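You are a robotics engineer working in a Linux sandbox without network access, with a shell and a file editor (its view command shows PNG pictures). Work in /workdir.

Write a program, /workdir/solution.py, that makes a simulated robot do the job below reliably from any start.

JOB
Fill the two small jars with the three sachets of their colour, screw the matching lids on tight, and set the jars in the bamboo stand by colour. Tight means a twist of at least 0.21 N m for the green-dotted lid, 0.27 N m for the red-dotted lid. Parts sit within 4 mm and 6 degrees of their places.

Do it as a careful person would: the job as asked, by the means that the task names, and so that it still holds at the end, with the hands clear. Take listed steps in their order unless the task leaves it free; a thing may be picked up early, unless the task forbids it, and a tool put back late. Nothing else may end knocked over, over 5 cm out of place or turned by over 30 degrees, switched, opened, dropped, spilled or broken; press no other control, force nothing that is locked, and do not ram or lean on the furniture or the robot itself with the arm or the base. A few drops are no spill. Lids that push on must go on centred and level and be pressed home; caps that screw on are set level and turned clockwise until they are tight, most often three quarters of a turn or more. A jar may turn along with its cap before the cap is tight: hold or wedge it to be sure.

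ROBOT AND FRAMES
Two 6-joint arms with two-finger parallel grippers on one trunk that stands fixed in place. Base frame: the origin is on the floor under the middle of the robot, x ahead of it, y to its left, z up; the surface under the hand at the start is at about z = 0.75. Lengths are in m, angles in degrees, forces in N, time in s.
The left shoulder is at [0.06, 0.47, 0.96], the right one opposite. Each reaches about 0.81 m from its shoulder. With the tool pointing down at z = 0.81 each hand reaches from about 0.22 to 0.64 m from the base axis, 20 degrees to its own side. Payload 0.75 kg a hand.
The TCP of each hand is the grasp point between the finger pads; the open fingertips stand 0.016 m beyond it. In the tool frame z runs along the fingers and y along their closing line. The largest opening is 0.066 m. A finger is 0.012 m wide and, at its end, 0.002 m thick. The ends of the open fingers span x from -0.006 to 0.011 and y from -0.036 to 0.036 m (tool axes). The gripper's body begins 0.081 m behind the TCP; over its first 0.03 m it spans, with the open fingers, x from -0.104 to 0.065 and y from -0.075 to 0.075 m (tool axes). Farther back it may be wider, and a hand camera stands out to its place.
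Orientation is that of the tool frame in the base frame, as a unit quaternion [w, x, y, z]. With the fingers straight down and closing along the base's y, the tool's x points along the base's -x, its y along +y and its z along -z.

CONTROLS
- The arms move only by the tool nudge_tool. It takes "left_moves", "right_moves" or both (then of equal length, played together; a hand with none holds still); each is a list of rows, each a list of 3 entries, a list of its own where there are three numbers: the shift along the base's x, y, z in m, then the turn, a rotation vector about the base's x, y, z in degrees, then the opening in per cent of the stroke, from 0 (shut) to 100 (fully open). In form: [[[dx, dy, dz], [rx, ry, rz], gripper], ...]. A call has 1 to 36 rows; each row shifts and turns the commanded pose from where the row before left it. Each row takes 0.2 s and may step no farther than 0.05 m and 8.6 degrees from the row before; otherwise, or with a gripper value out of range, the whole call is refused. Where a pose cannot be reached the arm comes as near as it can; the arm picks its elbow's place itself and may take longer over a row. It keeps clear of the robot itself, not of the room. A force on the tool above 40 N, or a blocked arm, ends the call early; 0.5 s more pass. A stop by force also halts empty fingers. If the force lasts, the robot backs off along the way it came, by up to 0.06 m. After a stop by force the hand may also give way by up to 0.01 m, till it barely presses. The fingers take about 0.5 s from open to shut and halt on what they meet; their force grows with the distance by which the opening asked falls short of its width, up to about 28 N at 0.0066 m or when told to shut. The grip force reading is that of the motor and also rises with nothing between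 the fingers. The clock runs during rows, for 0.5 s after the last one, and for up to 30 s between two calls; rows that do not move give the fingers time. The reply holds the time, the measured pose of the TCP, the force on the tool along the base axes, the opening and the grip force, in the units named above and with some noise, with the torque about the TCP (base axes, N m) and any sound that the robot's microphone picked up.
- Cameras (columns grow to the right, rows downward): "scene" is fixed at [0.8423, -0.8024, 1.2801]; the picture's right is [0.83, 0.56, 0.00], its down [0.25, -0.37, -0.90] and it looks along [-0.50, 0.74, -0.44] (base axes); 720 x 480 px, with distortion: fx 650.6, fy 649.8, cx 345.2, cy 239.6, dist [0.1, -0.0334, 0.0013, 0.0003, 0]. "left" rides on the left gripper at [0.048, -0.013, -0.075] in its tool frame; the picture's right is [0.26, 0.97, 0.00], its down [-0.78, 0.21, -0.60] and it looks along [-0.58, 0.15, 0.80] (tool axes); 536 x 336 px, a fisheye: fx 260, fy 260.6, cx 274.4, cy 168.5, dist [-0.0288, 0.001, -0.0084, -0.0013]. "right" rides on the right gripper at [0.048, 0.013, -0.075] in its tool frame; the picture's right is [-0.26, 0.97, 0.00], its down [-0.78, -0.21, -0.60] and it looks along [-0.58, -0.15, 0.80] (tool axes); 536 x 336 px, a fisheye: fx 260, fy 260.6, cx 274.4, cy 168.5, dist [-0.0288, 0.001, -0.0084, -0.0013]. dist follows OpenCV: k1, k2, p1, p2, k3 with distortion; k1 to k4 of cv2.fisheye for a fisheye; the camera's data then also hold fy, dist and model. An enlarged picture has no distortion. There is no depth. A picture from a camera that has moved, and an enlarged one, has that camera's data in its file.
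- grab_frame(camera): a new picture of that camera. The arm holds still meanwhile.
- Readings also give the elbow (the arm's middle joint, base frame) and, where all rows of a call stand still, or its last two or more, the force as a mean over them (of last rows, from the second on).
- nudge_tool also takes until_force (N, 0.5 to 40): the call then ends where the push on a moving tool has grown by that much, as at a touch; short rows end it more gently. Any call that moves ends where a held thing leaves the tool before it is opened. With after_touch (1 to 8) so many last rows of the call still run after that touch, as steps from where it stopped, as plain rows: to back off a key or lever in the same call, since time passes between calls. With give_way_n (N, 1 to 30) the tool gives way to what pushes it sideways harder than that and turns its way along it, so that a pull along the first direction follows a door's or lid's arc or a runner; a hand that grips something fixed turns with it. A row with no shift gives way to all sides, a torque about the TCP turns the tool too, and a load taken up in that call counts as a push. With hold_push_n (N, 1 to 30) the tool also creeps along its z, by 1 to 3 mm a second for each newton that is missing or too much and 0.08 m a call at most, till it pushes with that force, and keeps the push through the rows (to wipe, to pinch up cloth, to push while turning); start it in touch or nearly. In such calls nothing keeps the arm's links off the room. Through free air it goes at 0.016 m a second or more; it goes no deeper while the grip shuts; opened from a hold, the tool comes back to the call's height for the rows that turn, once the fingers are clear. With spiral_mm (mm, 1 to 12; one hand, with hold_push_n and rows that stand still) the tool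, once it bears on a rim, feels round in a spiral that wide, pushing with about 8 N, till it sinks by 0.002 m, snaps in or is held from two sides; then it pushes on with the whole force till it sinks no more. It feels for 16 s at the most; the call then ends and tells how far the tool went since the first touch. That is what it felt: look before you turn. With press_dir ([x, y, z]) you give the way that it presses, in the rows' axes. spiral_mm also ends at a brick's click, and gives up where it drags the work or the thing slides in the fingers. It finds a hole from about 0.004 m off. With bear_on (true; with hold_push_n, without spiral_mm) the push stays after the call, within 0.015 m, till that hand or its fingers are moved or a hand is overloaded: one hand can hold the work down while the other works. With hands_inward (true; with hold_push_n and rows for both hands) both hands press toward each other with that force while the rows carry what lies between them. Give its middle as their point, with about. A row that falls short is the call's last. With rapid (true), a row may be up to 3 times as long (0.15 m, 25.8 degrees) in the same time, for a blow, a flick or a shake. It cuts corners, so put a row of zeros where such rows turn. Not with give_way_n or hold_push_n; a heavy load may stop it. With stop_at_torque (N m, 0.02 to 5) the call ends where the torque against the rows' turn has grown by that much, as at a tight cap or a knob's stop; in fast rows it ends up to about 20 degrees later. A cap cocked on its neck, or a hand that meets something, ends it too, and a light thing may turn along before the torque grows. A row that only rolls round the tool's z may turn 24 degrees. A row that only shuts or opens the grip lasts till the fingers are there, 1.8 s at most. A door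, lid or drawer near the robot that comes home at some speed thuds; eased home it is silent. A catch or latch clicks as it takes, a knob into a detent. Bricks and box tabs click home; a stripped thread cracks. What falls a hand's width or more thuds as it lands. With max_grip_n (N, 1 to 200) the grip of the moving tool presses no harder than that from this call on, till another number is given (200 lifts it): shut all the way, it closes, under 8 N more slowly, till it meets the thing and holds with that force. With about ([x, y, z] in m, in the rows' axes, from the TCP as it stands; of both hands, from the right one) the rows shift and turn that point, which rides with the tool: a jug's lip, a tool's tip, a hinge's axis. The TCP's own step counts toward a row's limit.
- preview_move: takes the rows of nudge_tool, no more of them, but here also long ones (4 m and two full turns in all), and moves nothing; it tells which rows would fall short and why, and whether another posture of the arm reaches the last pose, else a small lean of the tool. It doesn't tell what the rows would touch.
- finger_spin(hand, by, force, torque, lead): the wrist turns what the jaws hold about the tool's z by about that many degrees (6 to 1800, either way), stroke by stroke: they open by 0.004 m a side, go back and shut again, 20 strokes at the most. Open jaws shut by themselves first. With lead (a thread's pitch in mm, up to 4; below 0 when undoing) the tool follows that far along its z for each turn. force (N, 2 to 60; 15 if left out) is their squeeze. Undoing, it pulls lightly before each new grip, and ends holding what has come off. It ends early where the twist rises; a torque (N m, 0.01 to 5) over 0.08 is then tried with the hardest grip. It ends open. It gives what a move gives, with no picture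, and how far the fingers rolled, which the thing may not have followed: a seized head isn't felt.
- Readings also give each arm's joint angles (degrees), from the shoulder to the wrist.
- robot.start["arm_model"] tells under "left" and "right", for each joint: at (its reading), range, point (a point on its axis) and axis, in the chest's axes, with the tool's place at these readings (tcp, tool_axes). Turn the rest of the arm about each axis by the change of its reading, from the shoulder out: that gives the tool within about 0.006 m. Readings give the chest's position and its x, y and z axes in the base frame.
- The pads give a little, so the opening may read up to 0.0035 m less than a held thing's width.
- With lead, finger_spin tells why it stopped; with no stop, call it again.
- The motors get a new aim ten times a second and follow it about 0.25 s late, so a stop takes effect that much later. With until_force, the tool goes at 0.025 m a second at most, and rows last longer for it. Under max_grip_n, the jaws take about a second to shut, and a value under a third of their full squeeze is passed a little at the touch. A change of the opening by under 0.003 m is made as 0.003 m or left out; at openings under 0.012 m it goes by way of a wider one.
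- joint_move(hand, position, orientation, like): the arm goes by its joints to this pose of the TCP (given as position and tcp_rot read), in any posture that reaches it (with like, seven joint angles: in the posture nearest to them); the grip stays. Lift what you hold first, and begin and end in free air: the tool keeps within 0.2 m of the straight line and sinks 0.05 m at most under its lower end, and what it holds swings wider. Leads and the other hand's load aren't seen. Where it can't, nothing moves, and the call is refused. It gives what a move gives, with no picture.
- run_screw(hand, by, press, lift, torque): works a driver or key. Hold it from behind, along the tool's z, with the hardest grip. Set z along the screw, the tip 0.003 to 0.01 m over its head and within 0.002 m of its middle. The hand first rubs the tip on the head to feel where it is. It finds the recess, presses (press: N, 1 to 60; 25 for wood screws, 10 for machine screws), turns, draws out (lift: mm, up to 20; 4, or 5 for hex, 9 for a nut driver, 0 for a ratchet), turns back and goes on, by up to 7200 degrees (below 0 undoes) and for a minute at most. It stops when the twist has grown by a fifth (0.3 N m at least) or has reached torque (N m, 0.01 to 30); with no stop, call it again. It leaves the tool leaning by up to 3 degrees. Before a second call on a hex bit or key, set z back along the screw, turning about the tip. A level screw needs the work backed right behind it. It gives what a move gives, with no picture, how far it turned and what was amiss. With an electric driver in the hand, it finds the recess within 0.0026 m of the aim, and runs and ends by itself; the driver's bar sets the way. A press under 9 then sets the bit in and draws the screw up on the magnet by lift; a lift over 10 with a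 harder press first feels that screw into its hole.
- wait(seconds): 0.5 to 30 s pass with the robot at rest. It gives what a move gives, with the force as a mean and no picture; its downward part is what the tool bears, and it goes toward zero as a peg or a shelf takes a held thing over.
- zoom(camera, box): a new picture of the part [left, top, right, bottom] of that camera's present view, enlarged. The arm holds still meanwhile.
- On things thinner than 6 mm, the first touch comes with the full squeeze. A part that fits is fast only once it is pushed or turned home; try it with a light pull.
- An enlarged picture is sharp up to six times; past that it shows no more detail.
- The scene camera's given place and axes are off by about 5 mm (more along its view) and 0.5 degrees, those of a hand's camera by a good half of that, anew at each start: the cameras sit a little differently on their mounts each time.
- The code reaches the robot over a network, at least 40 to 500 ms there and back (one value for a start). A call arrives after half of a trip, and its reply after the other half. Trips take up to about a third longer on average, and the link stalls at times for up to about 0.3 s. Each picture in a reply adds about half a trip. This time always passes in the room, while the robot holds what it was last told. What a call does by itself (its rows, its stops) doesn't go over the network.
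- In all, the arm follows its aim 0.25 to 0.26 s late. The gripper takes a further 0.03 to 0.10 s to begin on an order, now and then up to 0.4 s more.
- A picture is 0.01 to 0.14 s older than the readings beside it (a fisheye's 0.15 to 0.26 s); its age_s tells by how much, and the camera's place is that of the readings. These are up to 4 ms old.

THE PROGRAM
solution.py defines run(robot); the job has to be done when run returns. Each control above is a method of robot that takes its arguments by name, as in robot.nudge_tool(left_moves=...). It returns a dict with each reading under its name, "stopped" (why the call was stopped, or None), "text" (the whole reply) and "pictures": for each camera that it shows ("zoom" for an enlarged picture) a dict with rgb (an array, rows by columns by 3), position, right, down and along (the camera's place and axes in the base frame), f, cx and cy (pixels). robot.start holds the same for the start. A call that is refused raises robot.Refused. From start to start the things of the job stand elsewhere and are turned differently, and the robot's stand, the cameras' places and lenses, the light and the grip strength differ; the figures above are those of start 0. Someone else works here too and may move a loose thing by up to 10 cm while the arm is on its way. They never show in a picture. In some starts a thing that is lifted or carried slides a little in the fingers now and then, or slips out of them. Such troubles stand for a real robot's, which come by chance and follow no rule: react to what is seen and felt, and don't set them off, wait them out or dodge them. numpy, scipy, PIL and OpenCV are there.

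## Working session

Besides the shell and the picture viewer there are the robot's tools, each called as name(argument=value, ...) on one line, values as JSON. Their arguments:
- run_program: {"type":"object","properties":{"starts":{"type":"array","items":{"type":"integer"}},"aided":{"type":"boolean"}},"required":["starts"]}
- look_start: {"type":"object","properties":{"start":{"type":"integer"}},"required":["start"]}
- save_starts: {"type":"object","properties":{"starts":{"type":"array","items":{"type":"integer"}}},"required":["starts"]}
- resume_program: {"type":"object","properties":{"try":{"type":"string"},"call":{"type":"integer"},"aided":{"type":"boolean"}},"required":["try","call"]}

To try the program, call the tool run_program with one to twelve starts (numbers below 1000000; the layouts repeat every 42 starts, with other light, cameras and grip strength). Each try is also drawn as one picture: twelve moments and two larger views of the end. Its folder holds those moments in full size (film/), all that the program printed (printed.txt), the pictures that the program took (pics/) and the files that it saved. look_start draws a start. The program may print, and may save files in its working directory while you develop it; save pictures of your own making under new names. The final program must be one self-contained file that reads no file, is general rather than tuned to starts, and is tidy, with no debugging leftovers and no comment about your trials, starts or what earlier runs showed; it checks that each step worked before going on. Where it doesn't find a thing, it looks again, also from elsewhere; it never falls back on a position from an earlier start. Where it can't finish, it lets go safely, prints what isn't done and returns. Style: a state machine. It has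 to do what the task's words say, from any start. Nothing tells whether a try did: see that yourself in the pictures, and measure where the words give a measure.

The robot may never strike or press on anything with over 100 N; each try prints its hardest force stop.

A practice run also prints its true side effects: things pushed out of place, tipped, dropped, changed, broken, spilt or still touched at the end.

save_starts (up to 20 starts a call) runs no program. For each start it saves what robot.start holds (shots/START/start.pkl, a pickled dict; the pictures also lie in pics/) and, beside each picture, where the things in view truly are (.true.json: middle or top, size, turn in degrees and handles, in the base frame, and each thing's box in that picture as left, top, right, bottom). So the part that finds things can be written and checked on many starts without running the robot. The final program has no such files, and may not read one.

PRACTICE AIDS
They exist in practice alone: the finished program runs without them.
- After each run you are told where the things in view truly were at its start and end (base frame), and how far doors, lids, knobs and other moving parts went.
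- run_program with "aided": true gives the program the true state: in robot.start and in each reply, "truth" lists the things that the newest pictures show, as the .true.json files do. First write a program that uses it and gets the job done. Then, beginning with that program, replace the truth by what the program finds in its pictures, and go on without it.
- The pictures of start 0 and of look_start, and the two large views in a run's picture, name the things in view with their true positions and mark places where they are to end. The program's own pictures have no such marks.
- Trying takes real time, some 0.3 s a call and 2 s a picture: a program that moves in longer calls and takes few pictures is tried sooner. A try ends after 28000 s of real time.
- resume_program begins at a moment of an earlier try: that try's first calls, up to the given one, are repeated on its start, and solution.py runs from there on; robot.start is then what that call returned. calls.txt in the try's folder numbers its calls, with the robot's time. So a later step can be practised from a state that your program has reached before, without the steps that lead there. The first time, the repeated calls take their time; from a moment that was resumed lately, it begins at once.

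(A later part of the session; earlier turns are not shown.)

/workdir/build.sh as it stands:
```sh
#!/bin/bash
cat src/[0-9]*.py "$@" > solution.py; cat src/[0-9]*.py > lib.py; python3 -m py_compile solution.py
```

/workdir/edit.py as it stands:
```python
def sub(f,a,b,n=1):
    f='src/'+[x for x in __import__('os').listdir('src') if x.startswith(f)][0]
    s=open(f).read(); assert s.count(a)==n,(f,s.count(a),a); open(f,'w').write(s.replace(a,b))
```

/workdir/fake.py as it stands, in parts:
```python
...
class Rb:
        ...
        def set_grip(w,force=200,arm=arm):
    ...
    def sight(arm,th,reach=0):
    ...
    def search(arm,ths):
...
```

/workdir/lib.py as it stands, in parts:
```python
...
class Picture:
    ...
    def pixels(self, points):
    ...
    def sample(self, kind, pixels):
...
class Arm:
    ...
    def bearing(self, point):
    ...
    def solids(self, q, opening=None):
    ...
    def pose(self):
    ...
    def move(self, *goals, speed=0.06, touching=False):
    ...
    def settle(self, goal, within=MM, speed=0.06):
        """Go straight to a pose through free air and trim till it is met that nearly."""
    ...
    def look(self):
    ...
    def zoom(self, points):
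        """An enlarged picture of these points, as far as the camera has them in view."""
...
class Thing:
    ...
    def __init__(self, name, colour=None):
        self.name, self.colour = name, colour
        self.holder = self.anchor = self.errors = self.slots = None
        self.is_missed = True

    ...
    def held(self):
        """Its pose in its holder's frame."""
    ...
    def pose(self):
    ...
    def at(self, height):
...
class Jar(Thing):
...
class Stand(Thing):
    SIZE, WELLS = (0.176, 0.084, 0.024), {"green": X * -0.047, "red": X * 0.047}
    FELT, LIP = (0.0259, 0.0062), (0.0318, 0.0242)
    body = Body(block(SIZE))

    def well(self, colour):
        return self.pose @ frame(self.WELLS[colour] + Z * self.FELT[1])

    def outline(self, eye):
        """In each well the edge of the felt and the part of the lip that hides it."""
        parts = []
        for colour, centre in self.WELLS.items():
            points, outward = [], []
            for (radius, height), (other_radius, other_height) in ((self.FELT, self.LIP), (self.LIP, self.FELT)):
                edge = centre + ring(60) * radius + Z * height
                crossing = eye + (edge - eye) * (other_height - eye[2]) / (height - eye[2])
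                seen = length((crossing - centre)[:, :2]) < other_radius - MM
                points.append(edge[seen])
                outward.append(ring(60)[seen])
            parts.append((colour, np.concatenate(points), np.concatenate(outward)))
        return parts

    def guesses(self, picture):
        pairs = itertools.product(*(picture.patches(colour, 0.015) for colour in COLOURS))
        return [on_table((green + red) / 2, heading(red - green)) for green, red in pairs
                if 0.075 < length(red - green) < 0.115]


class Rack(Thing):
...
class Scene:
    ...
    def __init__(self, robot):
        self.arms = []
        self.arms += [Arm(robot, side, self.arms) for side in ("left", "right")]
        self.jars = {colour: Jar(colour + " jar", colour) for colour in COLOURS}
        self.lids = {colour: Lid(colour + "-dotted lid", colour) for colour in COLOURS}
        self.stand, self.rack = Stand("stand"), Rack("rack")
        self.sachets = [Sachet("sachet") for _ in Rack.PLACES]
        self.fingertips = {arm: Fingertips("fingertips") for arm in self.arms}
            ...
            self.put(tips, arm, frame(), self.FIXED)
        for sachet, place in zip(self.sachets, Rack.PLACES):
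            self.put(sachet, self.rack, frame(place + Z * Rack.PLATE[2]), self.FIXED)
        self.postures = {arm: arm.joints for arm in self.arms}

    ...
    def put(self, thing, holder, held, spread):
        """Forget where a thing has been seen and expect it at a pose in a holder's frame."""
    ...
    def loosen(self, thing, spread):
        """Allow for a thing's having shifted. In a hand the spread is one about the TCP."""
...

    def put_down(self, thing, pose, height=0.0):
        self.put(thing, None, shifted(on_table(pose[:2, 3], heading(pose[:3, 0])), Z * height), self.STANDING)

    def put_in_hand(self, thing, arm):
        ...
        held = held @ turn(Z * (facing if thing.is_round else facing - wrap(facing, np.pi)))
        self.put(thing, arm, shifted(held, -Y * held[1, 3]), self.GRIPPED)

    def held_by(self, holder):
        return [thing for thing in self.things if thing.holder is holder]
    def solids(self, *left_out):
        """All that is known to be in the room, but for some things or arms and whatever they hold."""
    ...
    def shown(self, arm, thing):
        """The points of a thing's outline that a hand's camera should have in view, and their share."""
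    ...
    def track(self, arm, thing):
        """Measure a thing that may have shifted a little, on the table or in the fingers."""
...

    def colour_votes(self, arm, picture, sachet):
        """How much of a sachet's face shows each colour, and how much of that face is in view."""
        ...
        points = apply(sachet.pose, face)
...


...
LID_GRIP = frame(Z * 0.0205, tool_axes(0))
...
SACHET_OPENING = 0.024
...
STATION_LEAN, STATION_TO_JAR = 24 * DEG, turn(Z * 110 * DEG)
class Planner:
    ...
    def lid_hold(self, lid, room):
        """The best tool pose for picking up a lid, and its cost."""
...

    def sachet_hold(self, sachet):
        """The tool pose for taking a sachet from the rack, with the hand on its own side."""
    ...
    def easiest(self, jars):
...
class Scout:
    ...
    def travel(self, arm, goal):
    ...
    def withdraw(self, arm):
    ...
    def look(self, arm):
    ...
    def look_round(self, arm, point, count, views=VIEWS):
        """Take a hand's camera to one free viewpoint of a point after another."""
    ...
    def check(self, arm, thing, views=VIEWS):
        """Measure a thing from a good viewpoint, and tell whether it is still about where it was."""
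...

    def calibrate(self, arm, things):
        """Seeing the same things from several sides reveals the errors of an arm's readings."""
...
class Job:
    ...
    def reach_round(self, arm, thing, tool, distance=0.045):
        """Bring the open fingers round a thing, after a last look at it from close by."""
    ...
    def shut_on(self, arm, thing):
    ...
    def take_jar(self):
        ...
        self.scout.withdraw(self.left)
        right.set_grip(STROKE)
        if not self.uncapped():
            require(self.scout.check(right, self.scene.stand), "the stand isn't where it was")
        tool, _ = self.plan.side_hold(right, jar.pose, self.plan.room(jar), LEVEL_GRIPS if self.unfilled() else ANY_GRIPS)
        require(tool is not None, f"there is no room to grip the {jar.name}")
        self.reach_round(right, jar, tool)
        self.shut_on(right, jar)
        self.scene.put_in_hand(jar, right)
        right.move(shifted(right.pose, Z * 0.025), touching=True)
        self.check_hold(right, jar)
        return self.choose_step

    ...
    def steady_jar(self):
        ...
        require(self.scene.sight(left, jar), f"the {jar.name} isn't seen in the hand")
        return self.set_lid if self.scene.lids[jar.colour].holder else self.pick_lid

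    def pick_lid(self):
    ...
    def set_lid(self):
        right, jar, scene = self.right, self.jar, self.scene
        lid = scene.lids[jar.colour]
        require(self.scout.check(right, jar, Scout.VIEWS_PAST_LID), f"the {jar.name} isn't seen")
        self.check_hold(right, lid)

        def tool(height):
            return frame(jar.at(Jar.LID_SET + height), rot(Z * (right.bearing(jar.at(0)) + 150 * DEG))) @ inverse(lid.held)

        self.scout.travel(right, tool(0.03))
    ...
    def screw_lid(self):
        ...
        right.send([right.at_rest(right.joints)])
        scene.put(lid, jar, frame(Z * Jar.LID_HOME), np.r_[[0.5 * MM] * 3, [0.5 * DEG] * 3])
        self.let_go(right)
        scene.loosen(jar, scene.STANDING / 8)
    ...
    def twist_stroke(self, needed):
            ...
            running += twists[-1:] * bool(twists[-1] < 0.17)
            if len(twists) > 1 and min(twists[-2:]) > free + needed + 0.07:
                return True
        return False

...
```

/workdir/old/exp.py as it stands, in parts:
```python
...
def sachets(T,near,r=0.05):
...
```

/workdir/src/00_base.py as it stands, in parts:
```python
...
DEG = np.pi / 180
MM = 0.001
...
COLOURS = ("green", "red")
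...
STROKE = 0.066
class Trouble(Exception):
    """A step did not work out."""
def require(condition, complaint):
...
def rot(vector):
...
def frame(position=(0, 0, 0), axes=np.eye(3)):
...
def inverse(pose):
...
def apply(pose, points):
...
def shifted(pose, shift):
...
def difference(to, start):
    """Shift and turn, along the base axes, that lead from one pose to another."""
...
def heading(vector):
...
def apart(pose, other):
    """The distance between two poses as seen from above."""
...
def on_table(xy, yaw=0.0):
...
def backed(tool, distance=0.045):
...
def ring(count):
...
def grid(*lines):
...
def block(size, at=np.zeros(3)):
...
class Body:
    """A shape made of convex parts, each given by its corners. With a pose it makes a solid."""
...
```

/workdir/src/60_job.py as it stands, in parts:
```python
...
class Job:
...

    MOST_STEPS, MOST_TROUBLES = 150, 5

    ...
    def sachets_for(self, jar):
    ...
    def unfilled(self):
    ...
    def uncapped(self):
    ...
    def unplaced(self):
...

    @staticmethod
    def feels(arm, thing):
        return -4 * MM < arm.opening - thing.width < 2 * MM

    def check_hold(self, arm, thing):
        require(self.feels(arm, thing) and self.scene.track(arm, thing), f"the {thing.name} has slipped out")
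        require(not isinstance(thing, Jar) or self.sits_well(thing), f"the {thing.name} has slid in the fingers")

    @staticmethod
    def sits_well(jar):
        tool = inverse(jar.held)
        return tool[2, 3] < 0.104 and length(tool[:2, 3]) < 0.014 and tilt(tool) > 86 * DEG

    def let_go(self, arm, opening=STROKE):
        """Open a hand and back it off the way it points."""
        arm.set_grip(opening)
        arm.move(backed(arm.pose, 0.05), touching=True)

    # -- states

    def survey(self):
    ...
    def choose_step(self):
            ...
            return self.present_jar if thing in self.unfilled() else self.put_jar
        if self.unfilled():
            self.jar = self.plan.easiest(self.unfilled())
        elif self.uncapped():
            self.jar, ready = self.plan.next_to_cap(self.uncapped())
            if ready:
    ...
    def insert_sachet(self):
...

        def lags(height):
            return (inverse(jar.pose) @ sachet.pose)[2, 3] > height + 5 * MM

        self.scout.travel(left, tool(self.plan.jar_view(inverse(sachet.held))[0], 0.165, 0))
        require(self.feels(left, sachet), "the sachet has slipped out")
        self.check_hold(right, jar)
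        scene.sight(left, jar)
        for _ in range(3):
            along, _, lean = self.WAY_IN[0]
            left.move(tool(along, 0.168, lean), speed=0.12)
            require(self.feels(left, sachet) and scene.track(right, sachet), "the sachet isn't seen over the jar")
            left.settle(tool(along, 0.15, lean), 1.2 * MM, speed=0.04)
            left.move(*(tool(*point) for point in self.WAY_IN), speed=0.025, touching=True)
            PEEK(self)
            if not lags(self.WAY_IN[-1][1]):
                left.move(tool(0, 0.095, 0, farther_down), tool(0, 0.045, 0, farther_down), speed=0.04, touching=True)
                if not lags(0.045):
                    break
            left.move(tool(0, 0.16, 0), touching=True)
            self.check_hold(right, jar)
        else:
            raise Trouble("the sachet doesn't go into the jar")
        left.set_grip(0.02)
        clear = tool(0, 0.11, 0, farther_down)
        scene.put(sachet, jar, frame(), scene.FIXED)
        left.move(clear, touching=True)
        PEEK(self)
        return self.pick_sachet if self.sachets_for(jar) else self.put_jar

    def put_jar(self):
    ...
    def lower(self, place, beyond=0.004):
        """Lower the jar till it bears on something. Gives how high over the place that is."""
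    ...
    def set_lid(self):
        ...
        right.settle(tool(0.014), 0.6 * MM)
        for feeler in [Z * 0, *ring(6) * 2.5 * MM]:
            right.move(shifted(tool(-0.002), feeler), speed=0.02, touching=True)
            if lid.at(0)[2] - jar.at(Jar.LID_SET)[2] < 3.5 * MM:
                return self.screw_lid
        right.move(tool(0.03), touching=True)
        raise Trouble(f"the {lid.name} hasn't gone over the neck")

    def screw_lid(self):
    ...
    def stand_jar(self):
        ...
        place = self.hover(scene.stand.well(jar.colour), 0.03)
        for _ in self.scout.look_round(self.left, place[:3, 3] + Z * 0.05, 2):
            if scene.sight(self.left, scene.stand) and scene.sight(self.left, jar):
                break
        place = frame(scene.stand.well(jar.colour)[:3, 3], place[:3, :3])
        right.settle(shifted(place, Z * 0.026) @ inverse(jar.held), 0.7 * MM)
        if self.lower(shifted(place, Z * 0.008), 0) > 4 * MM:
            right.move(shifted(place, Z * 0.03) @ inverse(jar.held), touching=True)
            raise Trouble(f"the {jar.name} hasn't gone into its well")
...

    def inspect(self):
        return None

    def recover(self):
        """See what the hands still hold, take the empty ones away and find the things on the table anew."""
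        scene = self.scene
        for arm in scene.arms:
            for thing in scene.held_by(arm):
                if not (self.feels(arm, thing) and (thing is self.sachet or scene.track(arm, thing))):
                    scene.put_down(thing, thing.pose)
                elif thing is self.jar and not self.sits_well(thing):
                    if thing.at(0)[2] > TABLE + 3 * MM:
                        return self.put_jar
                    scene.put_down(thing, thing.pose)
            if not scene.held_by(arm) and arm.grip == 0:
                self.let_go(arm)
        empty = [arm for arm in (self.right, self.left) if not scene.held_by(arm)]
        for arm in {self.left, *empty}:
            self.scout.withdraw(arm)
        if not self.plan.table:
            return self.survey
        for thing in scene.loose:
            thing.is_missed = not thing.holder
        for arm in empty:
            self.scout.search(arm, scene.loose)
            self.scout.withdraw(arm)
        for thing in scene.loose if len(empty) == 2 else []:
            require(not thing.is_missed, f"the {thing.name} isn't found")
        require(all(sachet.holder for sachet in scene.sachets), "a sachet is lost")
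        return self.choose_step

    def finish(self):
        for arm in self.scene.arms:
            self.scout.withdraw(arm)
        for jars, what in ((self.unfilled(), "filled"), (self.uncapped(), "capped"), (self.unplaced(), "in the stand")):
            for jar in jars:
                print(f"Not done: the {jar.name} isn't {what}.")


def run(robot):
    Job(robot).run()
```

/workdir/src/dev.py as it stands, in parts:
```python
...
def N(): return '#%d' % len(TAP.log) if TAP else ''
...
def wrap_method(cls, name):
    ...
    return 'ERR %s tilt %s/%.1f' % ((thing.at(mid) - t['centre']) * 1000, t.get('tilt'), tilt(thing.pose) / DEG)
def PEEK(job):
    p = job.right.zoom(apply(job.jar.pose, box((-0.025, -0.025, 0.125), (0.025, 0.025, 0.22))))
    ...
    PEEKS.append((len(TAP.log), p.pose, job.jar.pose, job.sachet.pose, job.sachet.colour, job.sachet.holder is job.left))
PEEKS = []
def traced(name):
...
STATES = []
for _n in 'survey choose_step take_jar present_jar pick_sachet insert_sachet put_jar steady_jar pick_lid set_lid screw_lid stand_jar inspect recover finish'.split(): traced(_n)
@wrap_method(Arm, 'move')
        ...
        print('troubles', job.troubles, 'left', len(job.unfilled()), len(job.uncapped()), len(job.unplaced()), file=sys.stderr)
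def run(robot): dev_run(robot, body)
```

```bash
cd /workdir && python - <<'EOF'
from edit import sub
sub('40','''    def colour_votes(self''','''    @staticmethod
    def colour_share(arm, colour, points):
        """The share of these points at which a hand's camera sees a colour."""
        picture = arm.zoom(points)
        return np.mean(picture.sample(colour, picture.pixels(points)) > 0.4)

    def colour_votes(self''')
sub('40','''        for sachet, place in zip(self.sachets, Rack.PLACES):
            self.put(sachet, self.rack, frame(place + Z * Rack.PLATE[2]), self.FIXED)
''','''        for sachet in self.sachets:
            self.put_in_pocket(sachet)
''')
sub('40','''    def put_down(self, thing, pose, height=0.0):
        self.put(thing, None, shifted(on_table(pose[:2, 3], heading(pose[:3, 0])), Z * height), self.STANDING)
''','''    def put_down(self, thing, pose):
        self.put(thing, None, on_table(pose[:2, 3], heading(pose[:3, 0])), self.STANDING)

    def put_in_pocket(self, sachet):
        self.put(sachet, self.rack, frame(Rack.PLACES[self.sachets.index(sachet)] + Z * Rack.PLATE[2]), self.FIXED)
''')
sub('40','''        self.put(thing, arm, shifted(held, -Y * held[1, 3]), self.GRIPPED)
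''','''        self.put(thing, arm, shifted(held, -Y * held[1, 3]), self.GRIPPED)
        thing.taken_from = thing.pose
''')
sub('30','self.holder = self.anchor = self.errors = self.slots = None','self.holder = self.anchor = self.errors = self.slots = self.taken_from = None')

# ---- job
sub('60','''        def lags(height):
            return (inverse(jar.pose) @ sachet.pose)[2, 3] > height + 5 * MM
''','''        def is_down_to(height):
            return (inverse(jar.pose) @ sachet.pose)[2, 3] < height + 5 * MM
''')
sub('60','''            PEEK(self)
            if not lags(self.WAY_IN[-1][1]):
                left.move(tool(0, 0.095, 0, farther_down), tool(0, 0.045, 0, farther_down), speed=0.04, touching=True)
                if not lags(0.045):
                    break
''','''            if is_down_to(self.WAY_IN[-1][1]) and self.sticks_out(0.14, 0.17):
                left.move(tool(0, 0.095, 0, farther_down), tool(0, 0.045, 0, farther_down), speed=0.04, touching=True)
                if is_down_to(0.045):
                    break
''')
sub('60','''        left.set_grip(0.02)
        clear = tool(0, 0.11, 0, farther_down)
        scene.put(sachet, jar, frame(), scene.FIXED)
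        left.move(clear, touching=True)
        PEEK(self)
        return self.pick_sachet if self.sachets_for(jar) else self.put_jar
''','''        require(self.feels(left, sachet), "the sachet has slipped out")
        left.set_grip(0.02)
        clear = tool(0, 0.11, 0, farther_down)
        scene.put(sachet, jar, frame(), scene.FIXED)
        left.move(clear, touching=True)
        return self.sink_sachet

    def sink_sachet(self):
        """A sachet that is wedged in the neck is pushed down with the fingertips."""
        left, jar = self.left, self.jar
        if self.sticks_out(0.126, 0.142):
            over = left.pose
            left.set_grip(0)
            left.move(shifted(over, jar.at(Jar.HEIGHT + 0.008) - over[:3, 3]), over, speed=0.03, touching=True)
            left.set_grip(0.02)
            require(not self.sticks_out(0.126, 0.142), f"a sachet sticks out of the {jar.name}")
        return self.pick_sachet if self.sachets_for(jar) else self.put_jar
''')
sub('60','''    def let_go(self, arm, opening=STROKE):
        """Open a hand and back it off the way it points."""
        arm.set_grip(opening)
        arm.move(backed(arm.pose, 0.05), touching=True)
''','''    def sticks_out(self, low, high):
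        """Whether the right camera sees a sachet in the middle of the held jar's mouth, between two heights."""
        points = grid(np.linspace(-0.011, 0.011, 7), [0], np.linspace(low, high, 9))
        station = self.jar.pose @ inverse(STATION_TO_JAR)
        return self.scene.colour_share(self.right, self.jar.colour, apply(station, points)) > 0.22

    def let_go(self, arm):
        """Open a hand and back it off the way it points."""
        arm.set_grip(max(arm.opening + 0.012, SACHET_OPENING))
        arm.move(backed(arm.pose, 0.05), touching=True)

    def put_back(self, arm):
        """Set what a hand holds down where it was taken from, and let go."""
        for thing in self.scene.held_by(arm):
            tool = thing.taken_from @ inverse(thing.held)
            if arm.miss(tool) > 0.01:
                over = shifted(tool, Z * (0.055 if isinstance(thing, Sachet) else 0.02))
                self.scout.travel(arm, over)
                arm.settle(over, 1.5 * MM)
            arm.move(shifted(tool, -Z * 3 * MM), speed=0.03, touching=True)
            self.scene.put_down(thing, thing.pose)
        if arm.grip == 0:
            self.let_go(arm)
''')
sub('60','''        for feeler in [Z * 0, *ring(6) * 2.5 * MM]:
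            right.move(shifted(tool(-0.002), feeler), speed=0.02, touching=True)
            if lid.at(0)[2] - jar.at(Jar.LID_SET)[2] < 3.5 * MM:
                return self.screw_lid
        right.move(tool(0.03), touching=True)
        raise Trouble(f"the {lid.name} hasn't gone over the neck")
''','''        if not self.seat(right, tool(-0.002), 7.5 * MM):
            right.move(tool(0.03), touching=True)
            raise Trouble(f"the {lid.name} hasn't gone over the neck")
        return self.screw_lid
''')
sub('60','''    # -- states
''','''    @staticmethod
    def seat(arm, tool, within):
        """Lower a hand to a pose. If its load lands on a rim, feel round under a light press till it sinks in."""
        arm.move(tool, speed=0.02, touching=True)
        rim, bias = arm.pose[2, 3] - tool[2, 3], np.zeros(3)
        if rim < within:
            return True
        for feeler in [Z * 0, *ring(5) * 1.5 * MM, *ring(9) * 3 * MM]:
            aim = shifted(tool, feeler + Z * (rim - 5 * MM))
            arm.move(shifted(aim, bias), speed=0.02, touching=True)
            miss = difference(aim, arm.pose)[:3]
            if -miss[2] < 3 * MM:
                arm.move(shifted(tool, feeler), speed=0.02, touching=True)
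                if arm.pose[2, 3] - tool[2, 3] < within:
                    return True
            bias = np.clip(bias + 0.6 * miss * (1, 1, 0), -4 * MM, 4 * MM)
        return False

    # -- states
''')
sub('60','''        for _ in self.scout.look_round(self.left, place[:3, 3] + Z * 0.05, 2):
            if scene.sight(self.left, scene.stand) and scene.sight(self.left, jar):
                break
''','''        for _ in self.scout.look_round(self.left, place[:3, 3] + Z * 0.05, 2):
            if scene.sight(self.left, scene.stand) and scene.sight(self.left, jar):
                break
''')
sub('60','''        if self.lower(shifted(place, Z * 0.008), 0) > 4 * MM:
''','''        if not self.seat(right, shifted(place, Z * 0.007) @ inverse(jar.held), 5.5 * MM):
''')
sub('60','''        if self.unfilled():
            self.jar = self.plan.easiest(self.unfilled())
''','''        if self.unfilled():
            waiting = [self.scene.jars[sachet.colour] for sachet in self.scene.held_by(self.left)]
            self.jar = self.plan.easiest(waiting or self.unfilled())
''')
s=open('src/60_job.py').read()
i=s.index('    def inspect(self):'); j=s.index('def run(robot):')
s=s[:i]+'''    def inspect(self):
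        """A last look at both jars."""
        scene = self.scene
        self.scout.withdraw(self.left)
        for jar in self.jars:
            scene.loosen(jar, scene.STANDING / 20)
            if not (self.scout.check(self.right, scene.lids[jar.colour])
                    and apart(jar.pose, scene.stand.well(jar.colour)) < 6 * MM):
                scene.put_down(jar, jar.pose)
                raise Trouble(f"the {jar.name} has left its well")
        return None

    def recover(self):
        """See what the hands still hold, take the empty ones away and find the things on the table anew."""
        scene = self.scene
        for arm in scene.arms:
            for thing in scene.held_by(arm):
                if abs(arm.opening / thing.width - 0.9) > 0.3 or not (thing is self.sachet or scene.track(arm, thing)):
                    scene.put_down(thing, thing.pose)
            if all(thing is self.jar and not self.sits_well(thing) for thing in scene.held_by(arm)):
                self.put_back(arm)
        if not self.plan.table:
            return self.survey
        for thing in scene.loose:
            thing.is_missed = not thing.holder
        return self.find_again

    def find_again(self):
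        scene = self.scene
        self.scout.withdraw(self.left)
        for arm in (self.right, self.left):
            if not scene.held_by(arm):
                self.scout.search(arm, scene.loose)
                self.scout.withdraw(arm)
        for thing in scene.loose:
            if thing.is_missed and scene.held_by(self.right):
                self.put_back(self.right)
                return self.recover
            require(not thing.is_missed, f"the {thing.name} isn't found")
        for sachet in scene.sachets:
            if not sachet.holder:
                require(self.scout.finds_in_pocket(self.left, sachet), "a sachet is lost")
        return self.choose_step

    def finish(self):
        """Put down whatever is still held, take the hands away and tell what isn't done."""
        for arm, step in itertools.product(self.scene.arms, (self.put_back, self.scout.withdraw)):
            try:
                step(arm)
            except (Trouble, self.robot.Refused) as trouble:
                print(f"finish: {trouble}")
        for jars, what in ((self.unfilled(), "filled"), (self.uncapped(), "capped"), (self.unplaced(), "in the stand")):
            for jar in jars:
                print(f"Not done: the {jar.name} isn't {what}.")


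'''+s[j:]
open('src/60_job.py','w').write(s)
sub('55','''    def calibrate(self''','''    def finds_in_pocket(self, arm, sachet):
        """Whether a sachet that has got away from the fingers is back in its pocket."""
        last_known, votes = sachet.pose, np.zeros(3)
        self.scene.put_in_pocket(sachet)
        for _ in self.look_round(arm, sachet.at(0.08), 3):
            votes += self.scene.colour_votes(arm, arm.look(), sachet)
        is_there = votes[COLOURS.index(sachet.colour)] > 0.35 * votes[2]
        if not is_there:
            self.scene.put_down(sachet, last_known)
        return is_there

    def calibrate(self''')
sub('60','MOST_STEPS, MOST_TROUBLES = 150, 5','MOST_STEPS, MOST_TROUBLES = 150, 7')
s=open('src/dev.py').read()
i=s.index('def PEEK'); j=s.index('PEEKS = []')
s=s[:i]+'''@wrap_method(Job, 'sticks_out')
def _(old, self, *a):
    r = old(self, *a); print('   ', N(), 'sticks_out', a, r); return r
'''+s[j:]
s=s.replace("insert_sachet put_jar","insert_sachet sink_sachet put_jar").replace("inspect recover finish","inspect recover find_again finish")
open('src/dev.py','w').write(s)
EOF
./build.sh src/dev.py; cat fake.py allfake.sh
```

```text
"""Kinematic dry run of the job against the true layouts: logic, planning time and clearances."""
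import lib, sys, time, pickle
from lib import *
from layouts import things
np.set_printoptions(suppress=True,linewidth=220,precision=1)
lib.PEEK=lambda job: None
def pz(p): return '%s y%.0f' % (np.round(p[:3, 3] * 1000 - [0, 0, 750]), heading(p[:3, 0]) / DEG)
class Rb:
    class Refused(Exception): pass
def world(s):
    T=things(s); d={t['name']:t for t in T}; b=d.get('kitchen scale tare button')
    btn=np.array(b['centre'][:2]) if b else np.array(d['kitchen scale']['centre'][:2])-[0.083,0.06]
    clutter={'box':(Body(block((0.215,0.28,0.37))),on_table(btn+[0.084,0.372],-2*DEG)),'scale':(Body(block((0.22,0.17,0.02))),on_table(btn+[0.083,0.06],3*DEG)),
             'bowl':(Body(cylinder(0.075,0.068)),on_table(btn+[0.073,-0.37]))}
    return T,d,btn,clutter
def dry(s,verbose=False,swap=False,hook=None):
    T,d,btn,clutter=world(s); r=Rb(); r.start=pickle.load(open(f'shots/{s}/start.pkl','rb')); job=Job(r); sc=job.scene
    jars=[t for t in T if t['name']=='small jar']; jars.sort(key=lambda t:t['centre'][1],reverse=swap)
    true={sc.stand:d['bamboo jar stand'],sc.rack:d['sachet rack'],sc.lids['green']:d['green-dotted lid'],sc.lids['red']:d['red-dotted lid'],sc.jars['green']:jars[0],sc.jars['red']:jars[1]}
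    worst={}; state=['']; rows=[0]; twisted=[0]; trace=[]
    for arm in sc.arms:
        arm.reading=dict(arm.reading)
        def follow(path,touching=False,arm=arm):
            rows[0]+=len(path)+6
            for q in path:
                so=arm.solids(q); so+=[(t.body,so[0][1]@t.held) for t in sc.held_by(arm)]
                for n,c in clutter.items():
                    g=min(gap(x,c) for x in so)
                    if g<worst.get(n,(1,))[0]: worst[n]=(g,state[0],arm.side)+((pz(so[0][1]),np.round(q/DEG),pz(arm.pose),pz(arm.tool_at(path[-1]))) if verbose else ())
                if not path: continue
                m=min((q-arm.LOW).min(),(arm.HIGH-q).min())
                if m<0: print('   LIMIT',state[0],arm.side,q/DEG); break
            if path: arm.joints=path[-1]
        def send(poses,arm=arm,**k):
            q=arm.solve(poses[-1],arm.joints); dq=q[5]-arm.joints[5]; arm.joints=np.r_[arm.joints[:5],q[5]]; twisted[0]+=max(dq,0); rows[0]+=3
            arm.reading['right_wrist_torque']=[0,0,0.09+max(0,twisted[0]/DEG-350)*0.02]
        def set_grip(w,force=200,arm=arm):
            arm.reading[arm.side+'_opening']=w if w else 0.006 if force<10 else 0.058; rows[0]+=5
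        arm.follow,arm.send,arm.set_grip=follow,send,set_grip; arm.look=lambda arm=arm: None
    def sight(arm,th,reach=0):
        sh=sc.shown(arm,th)[1] if th not in sc.sachets else 1
        if sh<0.25 and verbose: print('      not shown',arm.side,th.name,round(sh,2))
        return sh>=0.25
    sc.sight=sight; sc.sight_fingertips=lambda arm: True
    def search(arm,ths):
        for lookout in list(job.plan.lookouts(arm))[:2]:
            if all(t.found for t in ths) and arm is job.left: return
            job.scout.travel(arm,lookout)
            for t in ths: sc.put_down(t,on_table(true[t]['centre'],true[t]['yaw']*DEG))
    job.scout.search=search
    def colours(arm):
        for i,x in enumerate(sc.sachets): x.colour='green' if i in(0,3,4) else 'red'
    job.scout.read_colours=colours
    def table(scene,views):
        t=TM.__new__(TM); cells=grid(*t.LINES,[TABLE+MM]); bare=(cells[:,0]>btn[0]+EDGE[0])&(cells[:,1]>btn[1]+EDGE[1])
        for body,pose in list(clutter.values())+[(x.body,x.pose) for x in sc.loose[:0]]: bare&=body.distance(apply(inverse(pose),cells))>0.01
        sh=[len(l) for l in t.LINES]; m=lambda x:t._depths(x.astype(np.uint8).reshape(sh)); ins=lambda n:clutter[n][0].distance(apply(inverse(clutter[n][1]),cells+Z*0.01))<0.002
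        t.room,t.low,t.tall=m(bare),m(ins('bowl')|ins('box')),m(ins('box')); return t
    lib.TableMap=table
    st=job.survey; slow=0; t0=time.process_time()
    for n in range(70):
        state[0]=st.__name__; t=time.process_time()
        if st.__name__=='set_lid': twisted[0]=0
        if hook: hook(job,st)
        try: nx=st()
        except Trouble as e: print(s,'TROUBLE',st.__name__,e); break
        dt=time.process_time()-t; slow=max(slow,dt)
        if st.__name__ in('take_jar','put_jar','steady_jar','stand_jar'): trace.append(st.__name__[:3]+job.jar.colour[0].upper())
        if verbose: print(st.__name__,job.jar and job.jar.name,'%.1fs'%dt,job.jar and pz(job.jar.pose),'L',np.round(job.left.joints/DEG),'R',np.round(job.right.joints/DEG))
        st=nx
        if st is None or st.__name__=='inspect': break
    print(s,'done' if not job.unplaced() else 'FAIL',' '.join(trace),'cpu %.0f slowest %.1f sim %.0f'%(time.process_time()-t0,slow,rows[0]*0.2),{k:(round(v[0]*1000),)+v[1:] for k,v in worst.items() if v[0]<0.012},flush=True)
    return job
EDGE=(-0.305,-0.495); TM=TableMap
if __name__=='__main__':
    for s in sys.argv[2:]: dry(int(s),'v' in sys.argv[1],'s' in sys.argv[1])
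export OMP_NUM_THREADS=1; python3 fake.py $1 $(seq 0 2 38) > tmp/f0.txt 2>&1 & python3 fake.py $1 $(seq 1 2 39) > tmp/f1.txt 2>&1; wait
cat tmp/f0.txt tmp/f1.txt | sort -n | sed 's/tak. put. //; s/tak. put. //; s/tak. put. sta/S/g; s/tak\(.\) put./mv\1/g' | cut -c1-170
```

```bash
cd /workdir && for d in runs/018* runs/019* runs/020*; do awk -v d=$d '/ stand_jar /{s=1; printf "%s:", substr(d,6)} s&&/ choose_step | recover /{s=0; print ""} s&&/sight l stand/{printf " S%s %s", $5,$7} s&&/sight l .* jar/{printf " J%s %s", $6,$8} s&&/touch r/{x=$0; sub(/.*touch r/,"",x); sub(/\] \[.*/,"]",x); printf " %s", x} s&&/sight r .* jar/{x=$0; sub(/.*ERR/,"",x); sub(/tilt.*/,"",x); e=x} ' $d/out.txt; done | sed 's/  */ /g; s/\[ /[/g'; grep -h -A3 " twist " runs/020*/out.txt | grep -E "twist|lid" | sed 's/  */ /g; s/\[ /[/g' | cut -c1-230 | head -24
```

```text
018_start2: SOK 1.00 JOK 0.86 [1.3 -1.4 0.3] [0.5 -0.4 2.5] [0.6 0.1 5.1]
018_start2: SOK 0.77 JOK 0.90 [-0.3 -1. -0.9] [0.8 0.4 2.4] [0.9 0. 3. ]
019_start1: SOK 0.86 JOK 0.67 [-1.8 -0.1 -0.4] [0.4 0.5 3.5] [0. 2.5 -0.6]
019_start1: [-0.1 0.2 2.2] [0.4 1. 3.3] [-0.8 0.2 4.6]
019_start10: SOK 0.99 JOK 0.79 [0.1 -0.2 -0.1] [0.5 -0.2 3.5] [0.5 0.4 2.9]
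019_start10: SOK 0.88 JOK 0.77 [-0.5 -0. -0.5] [0.1 0.5 3.1] [0.7 1.9 5.6]
019_start3: SOK 1.00 JOK 0.85 [0.4 0.6 -1.1] [0.8 0.6 2.6] [1.6 -0.1 0.8]
019_start3: SOK 0.64 JOK 0.86 [0.3 -0.6 0.5] [0.3 -0.5 2.5] [1.5 -0.5 1.8]
019_start6: SOK 1.00 JOK 0.80 [0.3 -0.6 -0.5] [1. 0.3 3.4] [0.9 1.1 0.4]
019_start6: SOK 0.74 JOK 0.81 [-0.7 0. -1.4] [1.3 1. 3.7] [0.8 0.1 2.3]
019_start8: [0.3 -0.2 0.7] [0.8 0.9 3.8] [0.5 0.3 2.2]
019_start8: SOK 0.63 JOK 0.87 [0.1 0.1 1.2] [1.1 -0.1 2.9] [1.3 1.2 5. ]
020_start14: [0.2 0.1 0.2] [0.4 -0.2 3.4] [0.8 -0.3 1. ]
020_start14: SOK 0.76 JOK 0.72 [0.1 0.3 0.3] [1.1 0.1 3.1] [0.3 1. 3.7]
020_start4: SOK 0.98 JOK 0.85 [0.3 0.2 -0.9] [0.3 0.4 3.4] [1.1 0.4 1.8]
020_start4: SOK 0.69 JOK 0.85 [0.6 -0.5 -0.8] [0.7 1.5 3.4] [1.3 1.1 2.3]
020_start9: SOK 0.96 JOK 0.76 [-0.7 -0.2 1. ] [1.6 1. 3.3] [1.3 0. 1.7]
020_start9: SOK 0.76 JOK 0.78 [-0.1 -1. -2.8] [-1. -0.1 2.6] [-0.4 0.6 0.3]
 #410 twist [(81, 0.11), (92, 0.13), (105, 0.16), (117, 0.16), (129, 0.11), (141, 0.13), (153, 0.1), (165, 0.08)] sank 3.3 open 0.0573 0.057
 #423 twist [(-139, 0.02), (-127, 0.18), (-124, 0.26), (-121, 0.28), (-118, 0.31), (-115, 0.39), (-113, 0.52), (-110, 0.56)] sank 1.5 open 0.058 0.057
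 #428 sight r red-dotted lid OK cov 1.00 odd 5.8 saw [1.6 -1.6 4. ] now [287.9 -69.1 122.6] y91 t1.5 ERR [-4.1 0.6 0.6] tilt 1/1.5
 #535 twist [(79, 0.11), (90, 0.1), (103, 0.07), (114, 0.12), (126, 0.07), (138, 0.05), (151, 0.07), (163, 0.03)] sank 3.2 open 0.0587 0.0566
 #545 twist [(-138, 0.05), (-127, 0.09), (-115, 0.35), (-112, 0.39), (-110, 0.41)] sank 0.7 open 0.0581 0.0566
 #550 sight r green-dotted lid OK cov 1.00 odd 2.9 saw [0.7 -0.6 2.1] now [285. -43.2 121.9] y91 t0.7 ERR [-5. 0.7 -0.1] tilt 1/0.7
 #295 twist [(81, 0.04), (93, 0.07), (105, 0.09), (117, 0.14), (128, 0.16), (141, 0.1), (153, 0.13), (164, 0.14)] sank 3.6 open 0.058 0.0565
 #305 twist [(-139, 0.08), (-126, 0.16), (-116, 0.4), (-113, 0.52), (-110, 0.57)] sank 0.6 open 0.0584 0.0565
 #310 sight r red-dotted lid OK cov 1.00 odd 0.9 saw [0.2 -0.2 0.5] now [287.7 -162.2 121.6] y84 t0.2 ERR [-1.3 -1.3 -0.4] tilt 0/0.2
 #415 twist [(81, 0.01), (93, 0.08), (104, 0.1), (117, 0.1), (128, 0.12), (141, 0.02), (153, 0.05), (165, 0.06)] sank 3.5 open 0.0586 0.0565
 #426 twist [(-139, 0.03), (-127, 0.08), (-115, 0.3), (-112, 0.33), (-110, 0.47), (-107, 0.43)] sank 0.6 open 0.0582 0.0565
 #431 sight r green-dotted lid OK cov 1.00 odd 1.0 saw [-0.8 0.2 -0.5] now [286.5 -42.6 121.3] y78 t0.2 ERR [-0.5 -1.6 0.3] tilt 0/0.2
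 #313 twist [(76, 0.11), (88, 0.12), (100, 0.11), (111, 0.12), (123, 0.09), (135, 0.16), (147, 0.12), (159, 0.12)] sank 4.2 open 0.0577 0.0563
 #323 twist [(-138, 0.06), (-126, 0.13), (-116, 0.41), (-113, 0.51), (-110, 0.49)] sank 0.6 open 0.0577 0.0563
 #328 sight r red-dotted lid OK cov 1.00 odd 2.5 saw [0.3 -0.9 0.6] now [286.5 -117.8 121.7] y77 t1.0 ERR [-3.5 -2.9 -0.3] tilt 1/1.0
 #444 twist [(76, 0.11), (88, 0.06), (100, 0.05), (111, 0.08), (124, 0.09), (136, 0.12), (148, 0.13), (160, 0.12)] sank 3.3 open 0.058 0.0563
 #456 twist [(-139, 0.02), (-127, 0.04), (-114, 0.08), (-103, 0.27), (-100, 0.31), (-97, 0.36), (-94, 0.39)] sank 0.3 open 0.058 0.0563
 #461 sight r green-dotted lid OK cov 1.00 odd 3.8 saw [-1.1 -0.8 -0.1] now [285. 15.2 121.7] y77 t1.6 ERR [-0.9 -2. -0.3] tilt 2/1.6
```

```bash
cd /workdir && python - <<'EOF'
from edit import sub
sub('30','''    body = Body(block(SIZE))

    def well''','''    body, least_cover = Body(block(SIZE)), 0.52

    def well''')
sub('60','''        for _ in self.scout.look_round(self.left, place[:3, 3] + Z * 0.05, 2):
            if scene.sight(self.left, scene.stand) and scene.sight(self.left, jar):
                break
''','''        in_doubt = False
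        for _ in self.scout.look_round(self.left, place[:3, 3] + Z * 0.05, 3):
            if scene.shown(self.left, scene.stand)[1] > 0.3:
                in_doubt = not scene.sight(self.left, scene.stand)
                if not in_doubt and scene.sight(self.left, jar):
                    break
        require(not in_doubt, "the stand isn't where it was")
''')
sub('60','''        return self.set_lid if self.scene.lids[jar.colour].holder else self.pick_lid
''','''        return self.set_lid if self.scene.lids[jar.colour].holder is self.right else self.pick_lid
''')
sub('60','''        right.set_grip(STROKE)
        tool, _ = self.plan.lid_hold(lid, self.scene.solids(right, lid))
        require(tool is not None, f"there is no room to grip the {lid.name}")
        self.reach_round(right, lid, tool, 0.04)
        self.shut_on(right, lid)
''','''        right.set_grip(STROKE)
        if lid.holder:
            tool = self.plan.wound_back(lid.at(0)) @ LID_GRIP
        else:
            tool, _ = self.plan.lid_hold(lid, self.scene.solids(right, lid))
            require(tool is not None, f"there is no room to grip the {lid.name}")
        self.reach_round(right, lid, tool, 0.04)
        self.shut_on(right, lid)
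        if lid.holder:
            return self.screw_lid
''')
sub('60','''            return frame(jar.at(Jar.LID_SET + height), rot(Z * (right.bearing(jar.at(0)) + 150 * DEG))) @ inverse(lid.held)
''','''            return self.plan.wound_back(jar.at(Jar.LID_SET + height)) @ inverse(lid.held)
''')
sub('50','''    def sachet_hold(self''','''    def wound_back(self, point):
        """A lid's pose at a point from which the right wrist can turn it farthest clockwise."""
        return frame(point, rot(Z * (self.right.bearing(point) + 150 * DEG)))

    def sachet_hold(self''')
sub('60','''        lid = scene.lids[jar.colour]
        for _ in range(3):
            if self.twist_stroke''','''        lid = scene.lids[jar.colour]
        scene.put(lid, jar, frame(Z * Jar.LID_HOME), np.r_[0.5 * MM, 0.5 * MM, MM, [0.7 * DEG] * 3])
        for _ in range(3):
            if self.twist_stroke''')
sub('60','''        scene.put(lid, jar, frame(Z * Jar.LID_HOME), np.r_[[0.5 * MM] * 3, [0.5 * DEG] * 3])
''','')
sub('60','''            if len(twists) > 1 and min(twists[-2:]) > free + needed + 0.07:
                return True
''','''            if any(len(twists) >= count and min(twists[-count:]) > free + needed + spare for count, spare in ((2, 0.12), (5, 0.05))):
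                return True
''')
s=open('fake.py').read()
s=s.replace("lib.PEEK=lambda job: None\n","").replace("    sc.sight=sight;","    job.sticks_out=lambda lo,hi: lo>0.135\n    sc.sight=sight;").replace("if st is None or st.__name__=='inspect': break","if st is None: job.finish(); break")
s=s.replace("w if w else 0.006 if force<10 else 0.058","min(w,0.066) if w else 0.006 if force<10 else 0.058").replace("rows[0]+=5","rows[0]+=5; arm.grip=w/0.00066")
open('fake.py','w').write(s)
EOF
./build.sh src/dev.py; python fake.py - 0 28
```

```text
0 done takG putG takR putR steR takR putR takG putG steG takR putR staR takG putG staG cpu 17 slowest 2.9 sim 697 {}
28 done takG putG takR putR steR takR putR takG putG steG takG putG staG takR putR staR cpu 39 slowest 8.8 sim 712 {}
```

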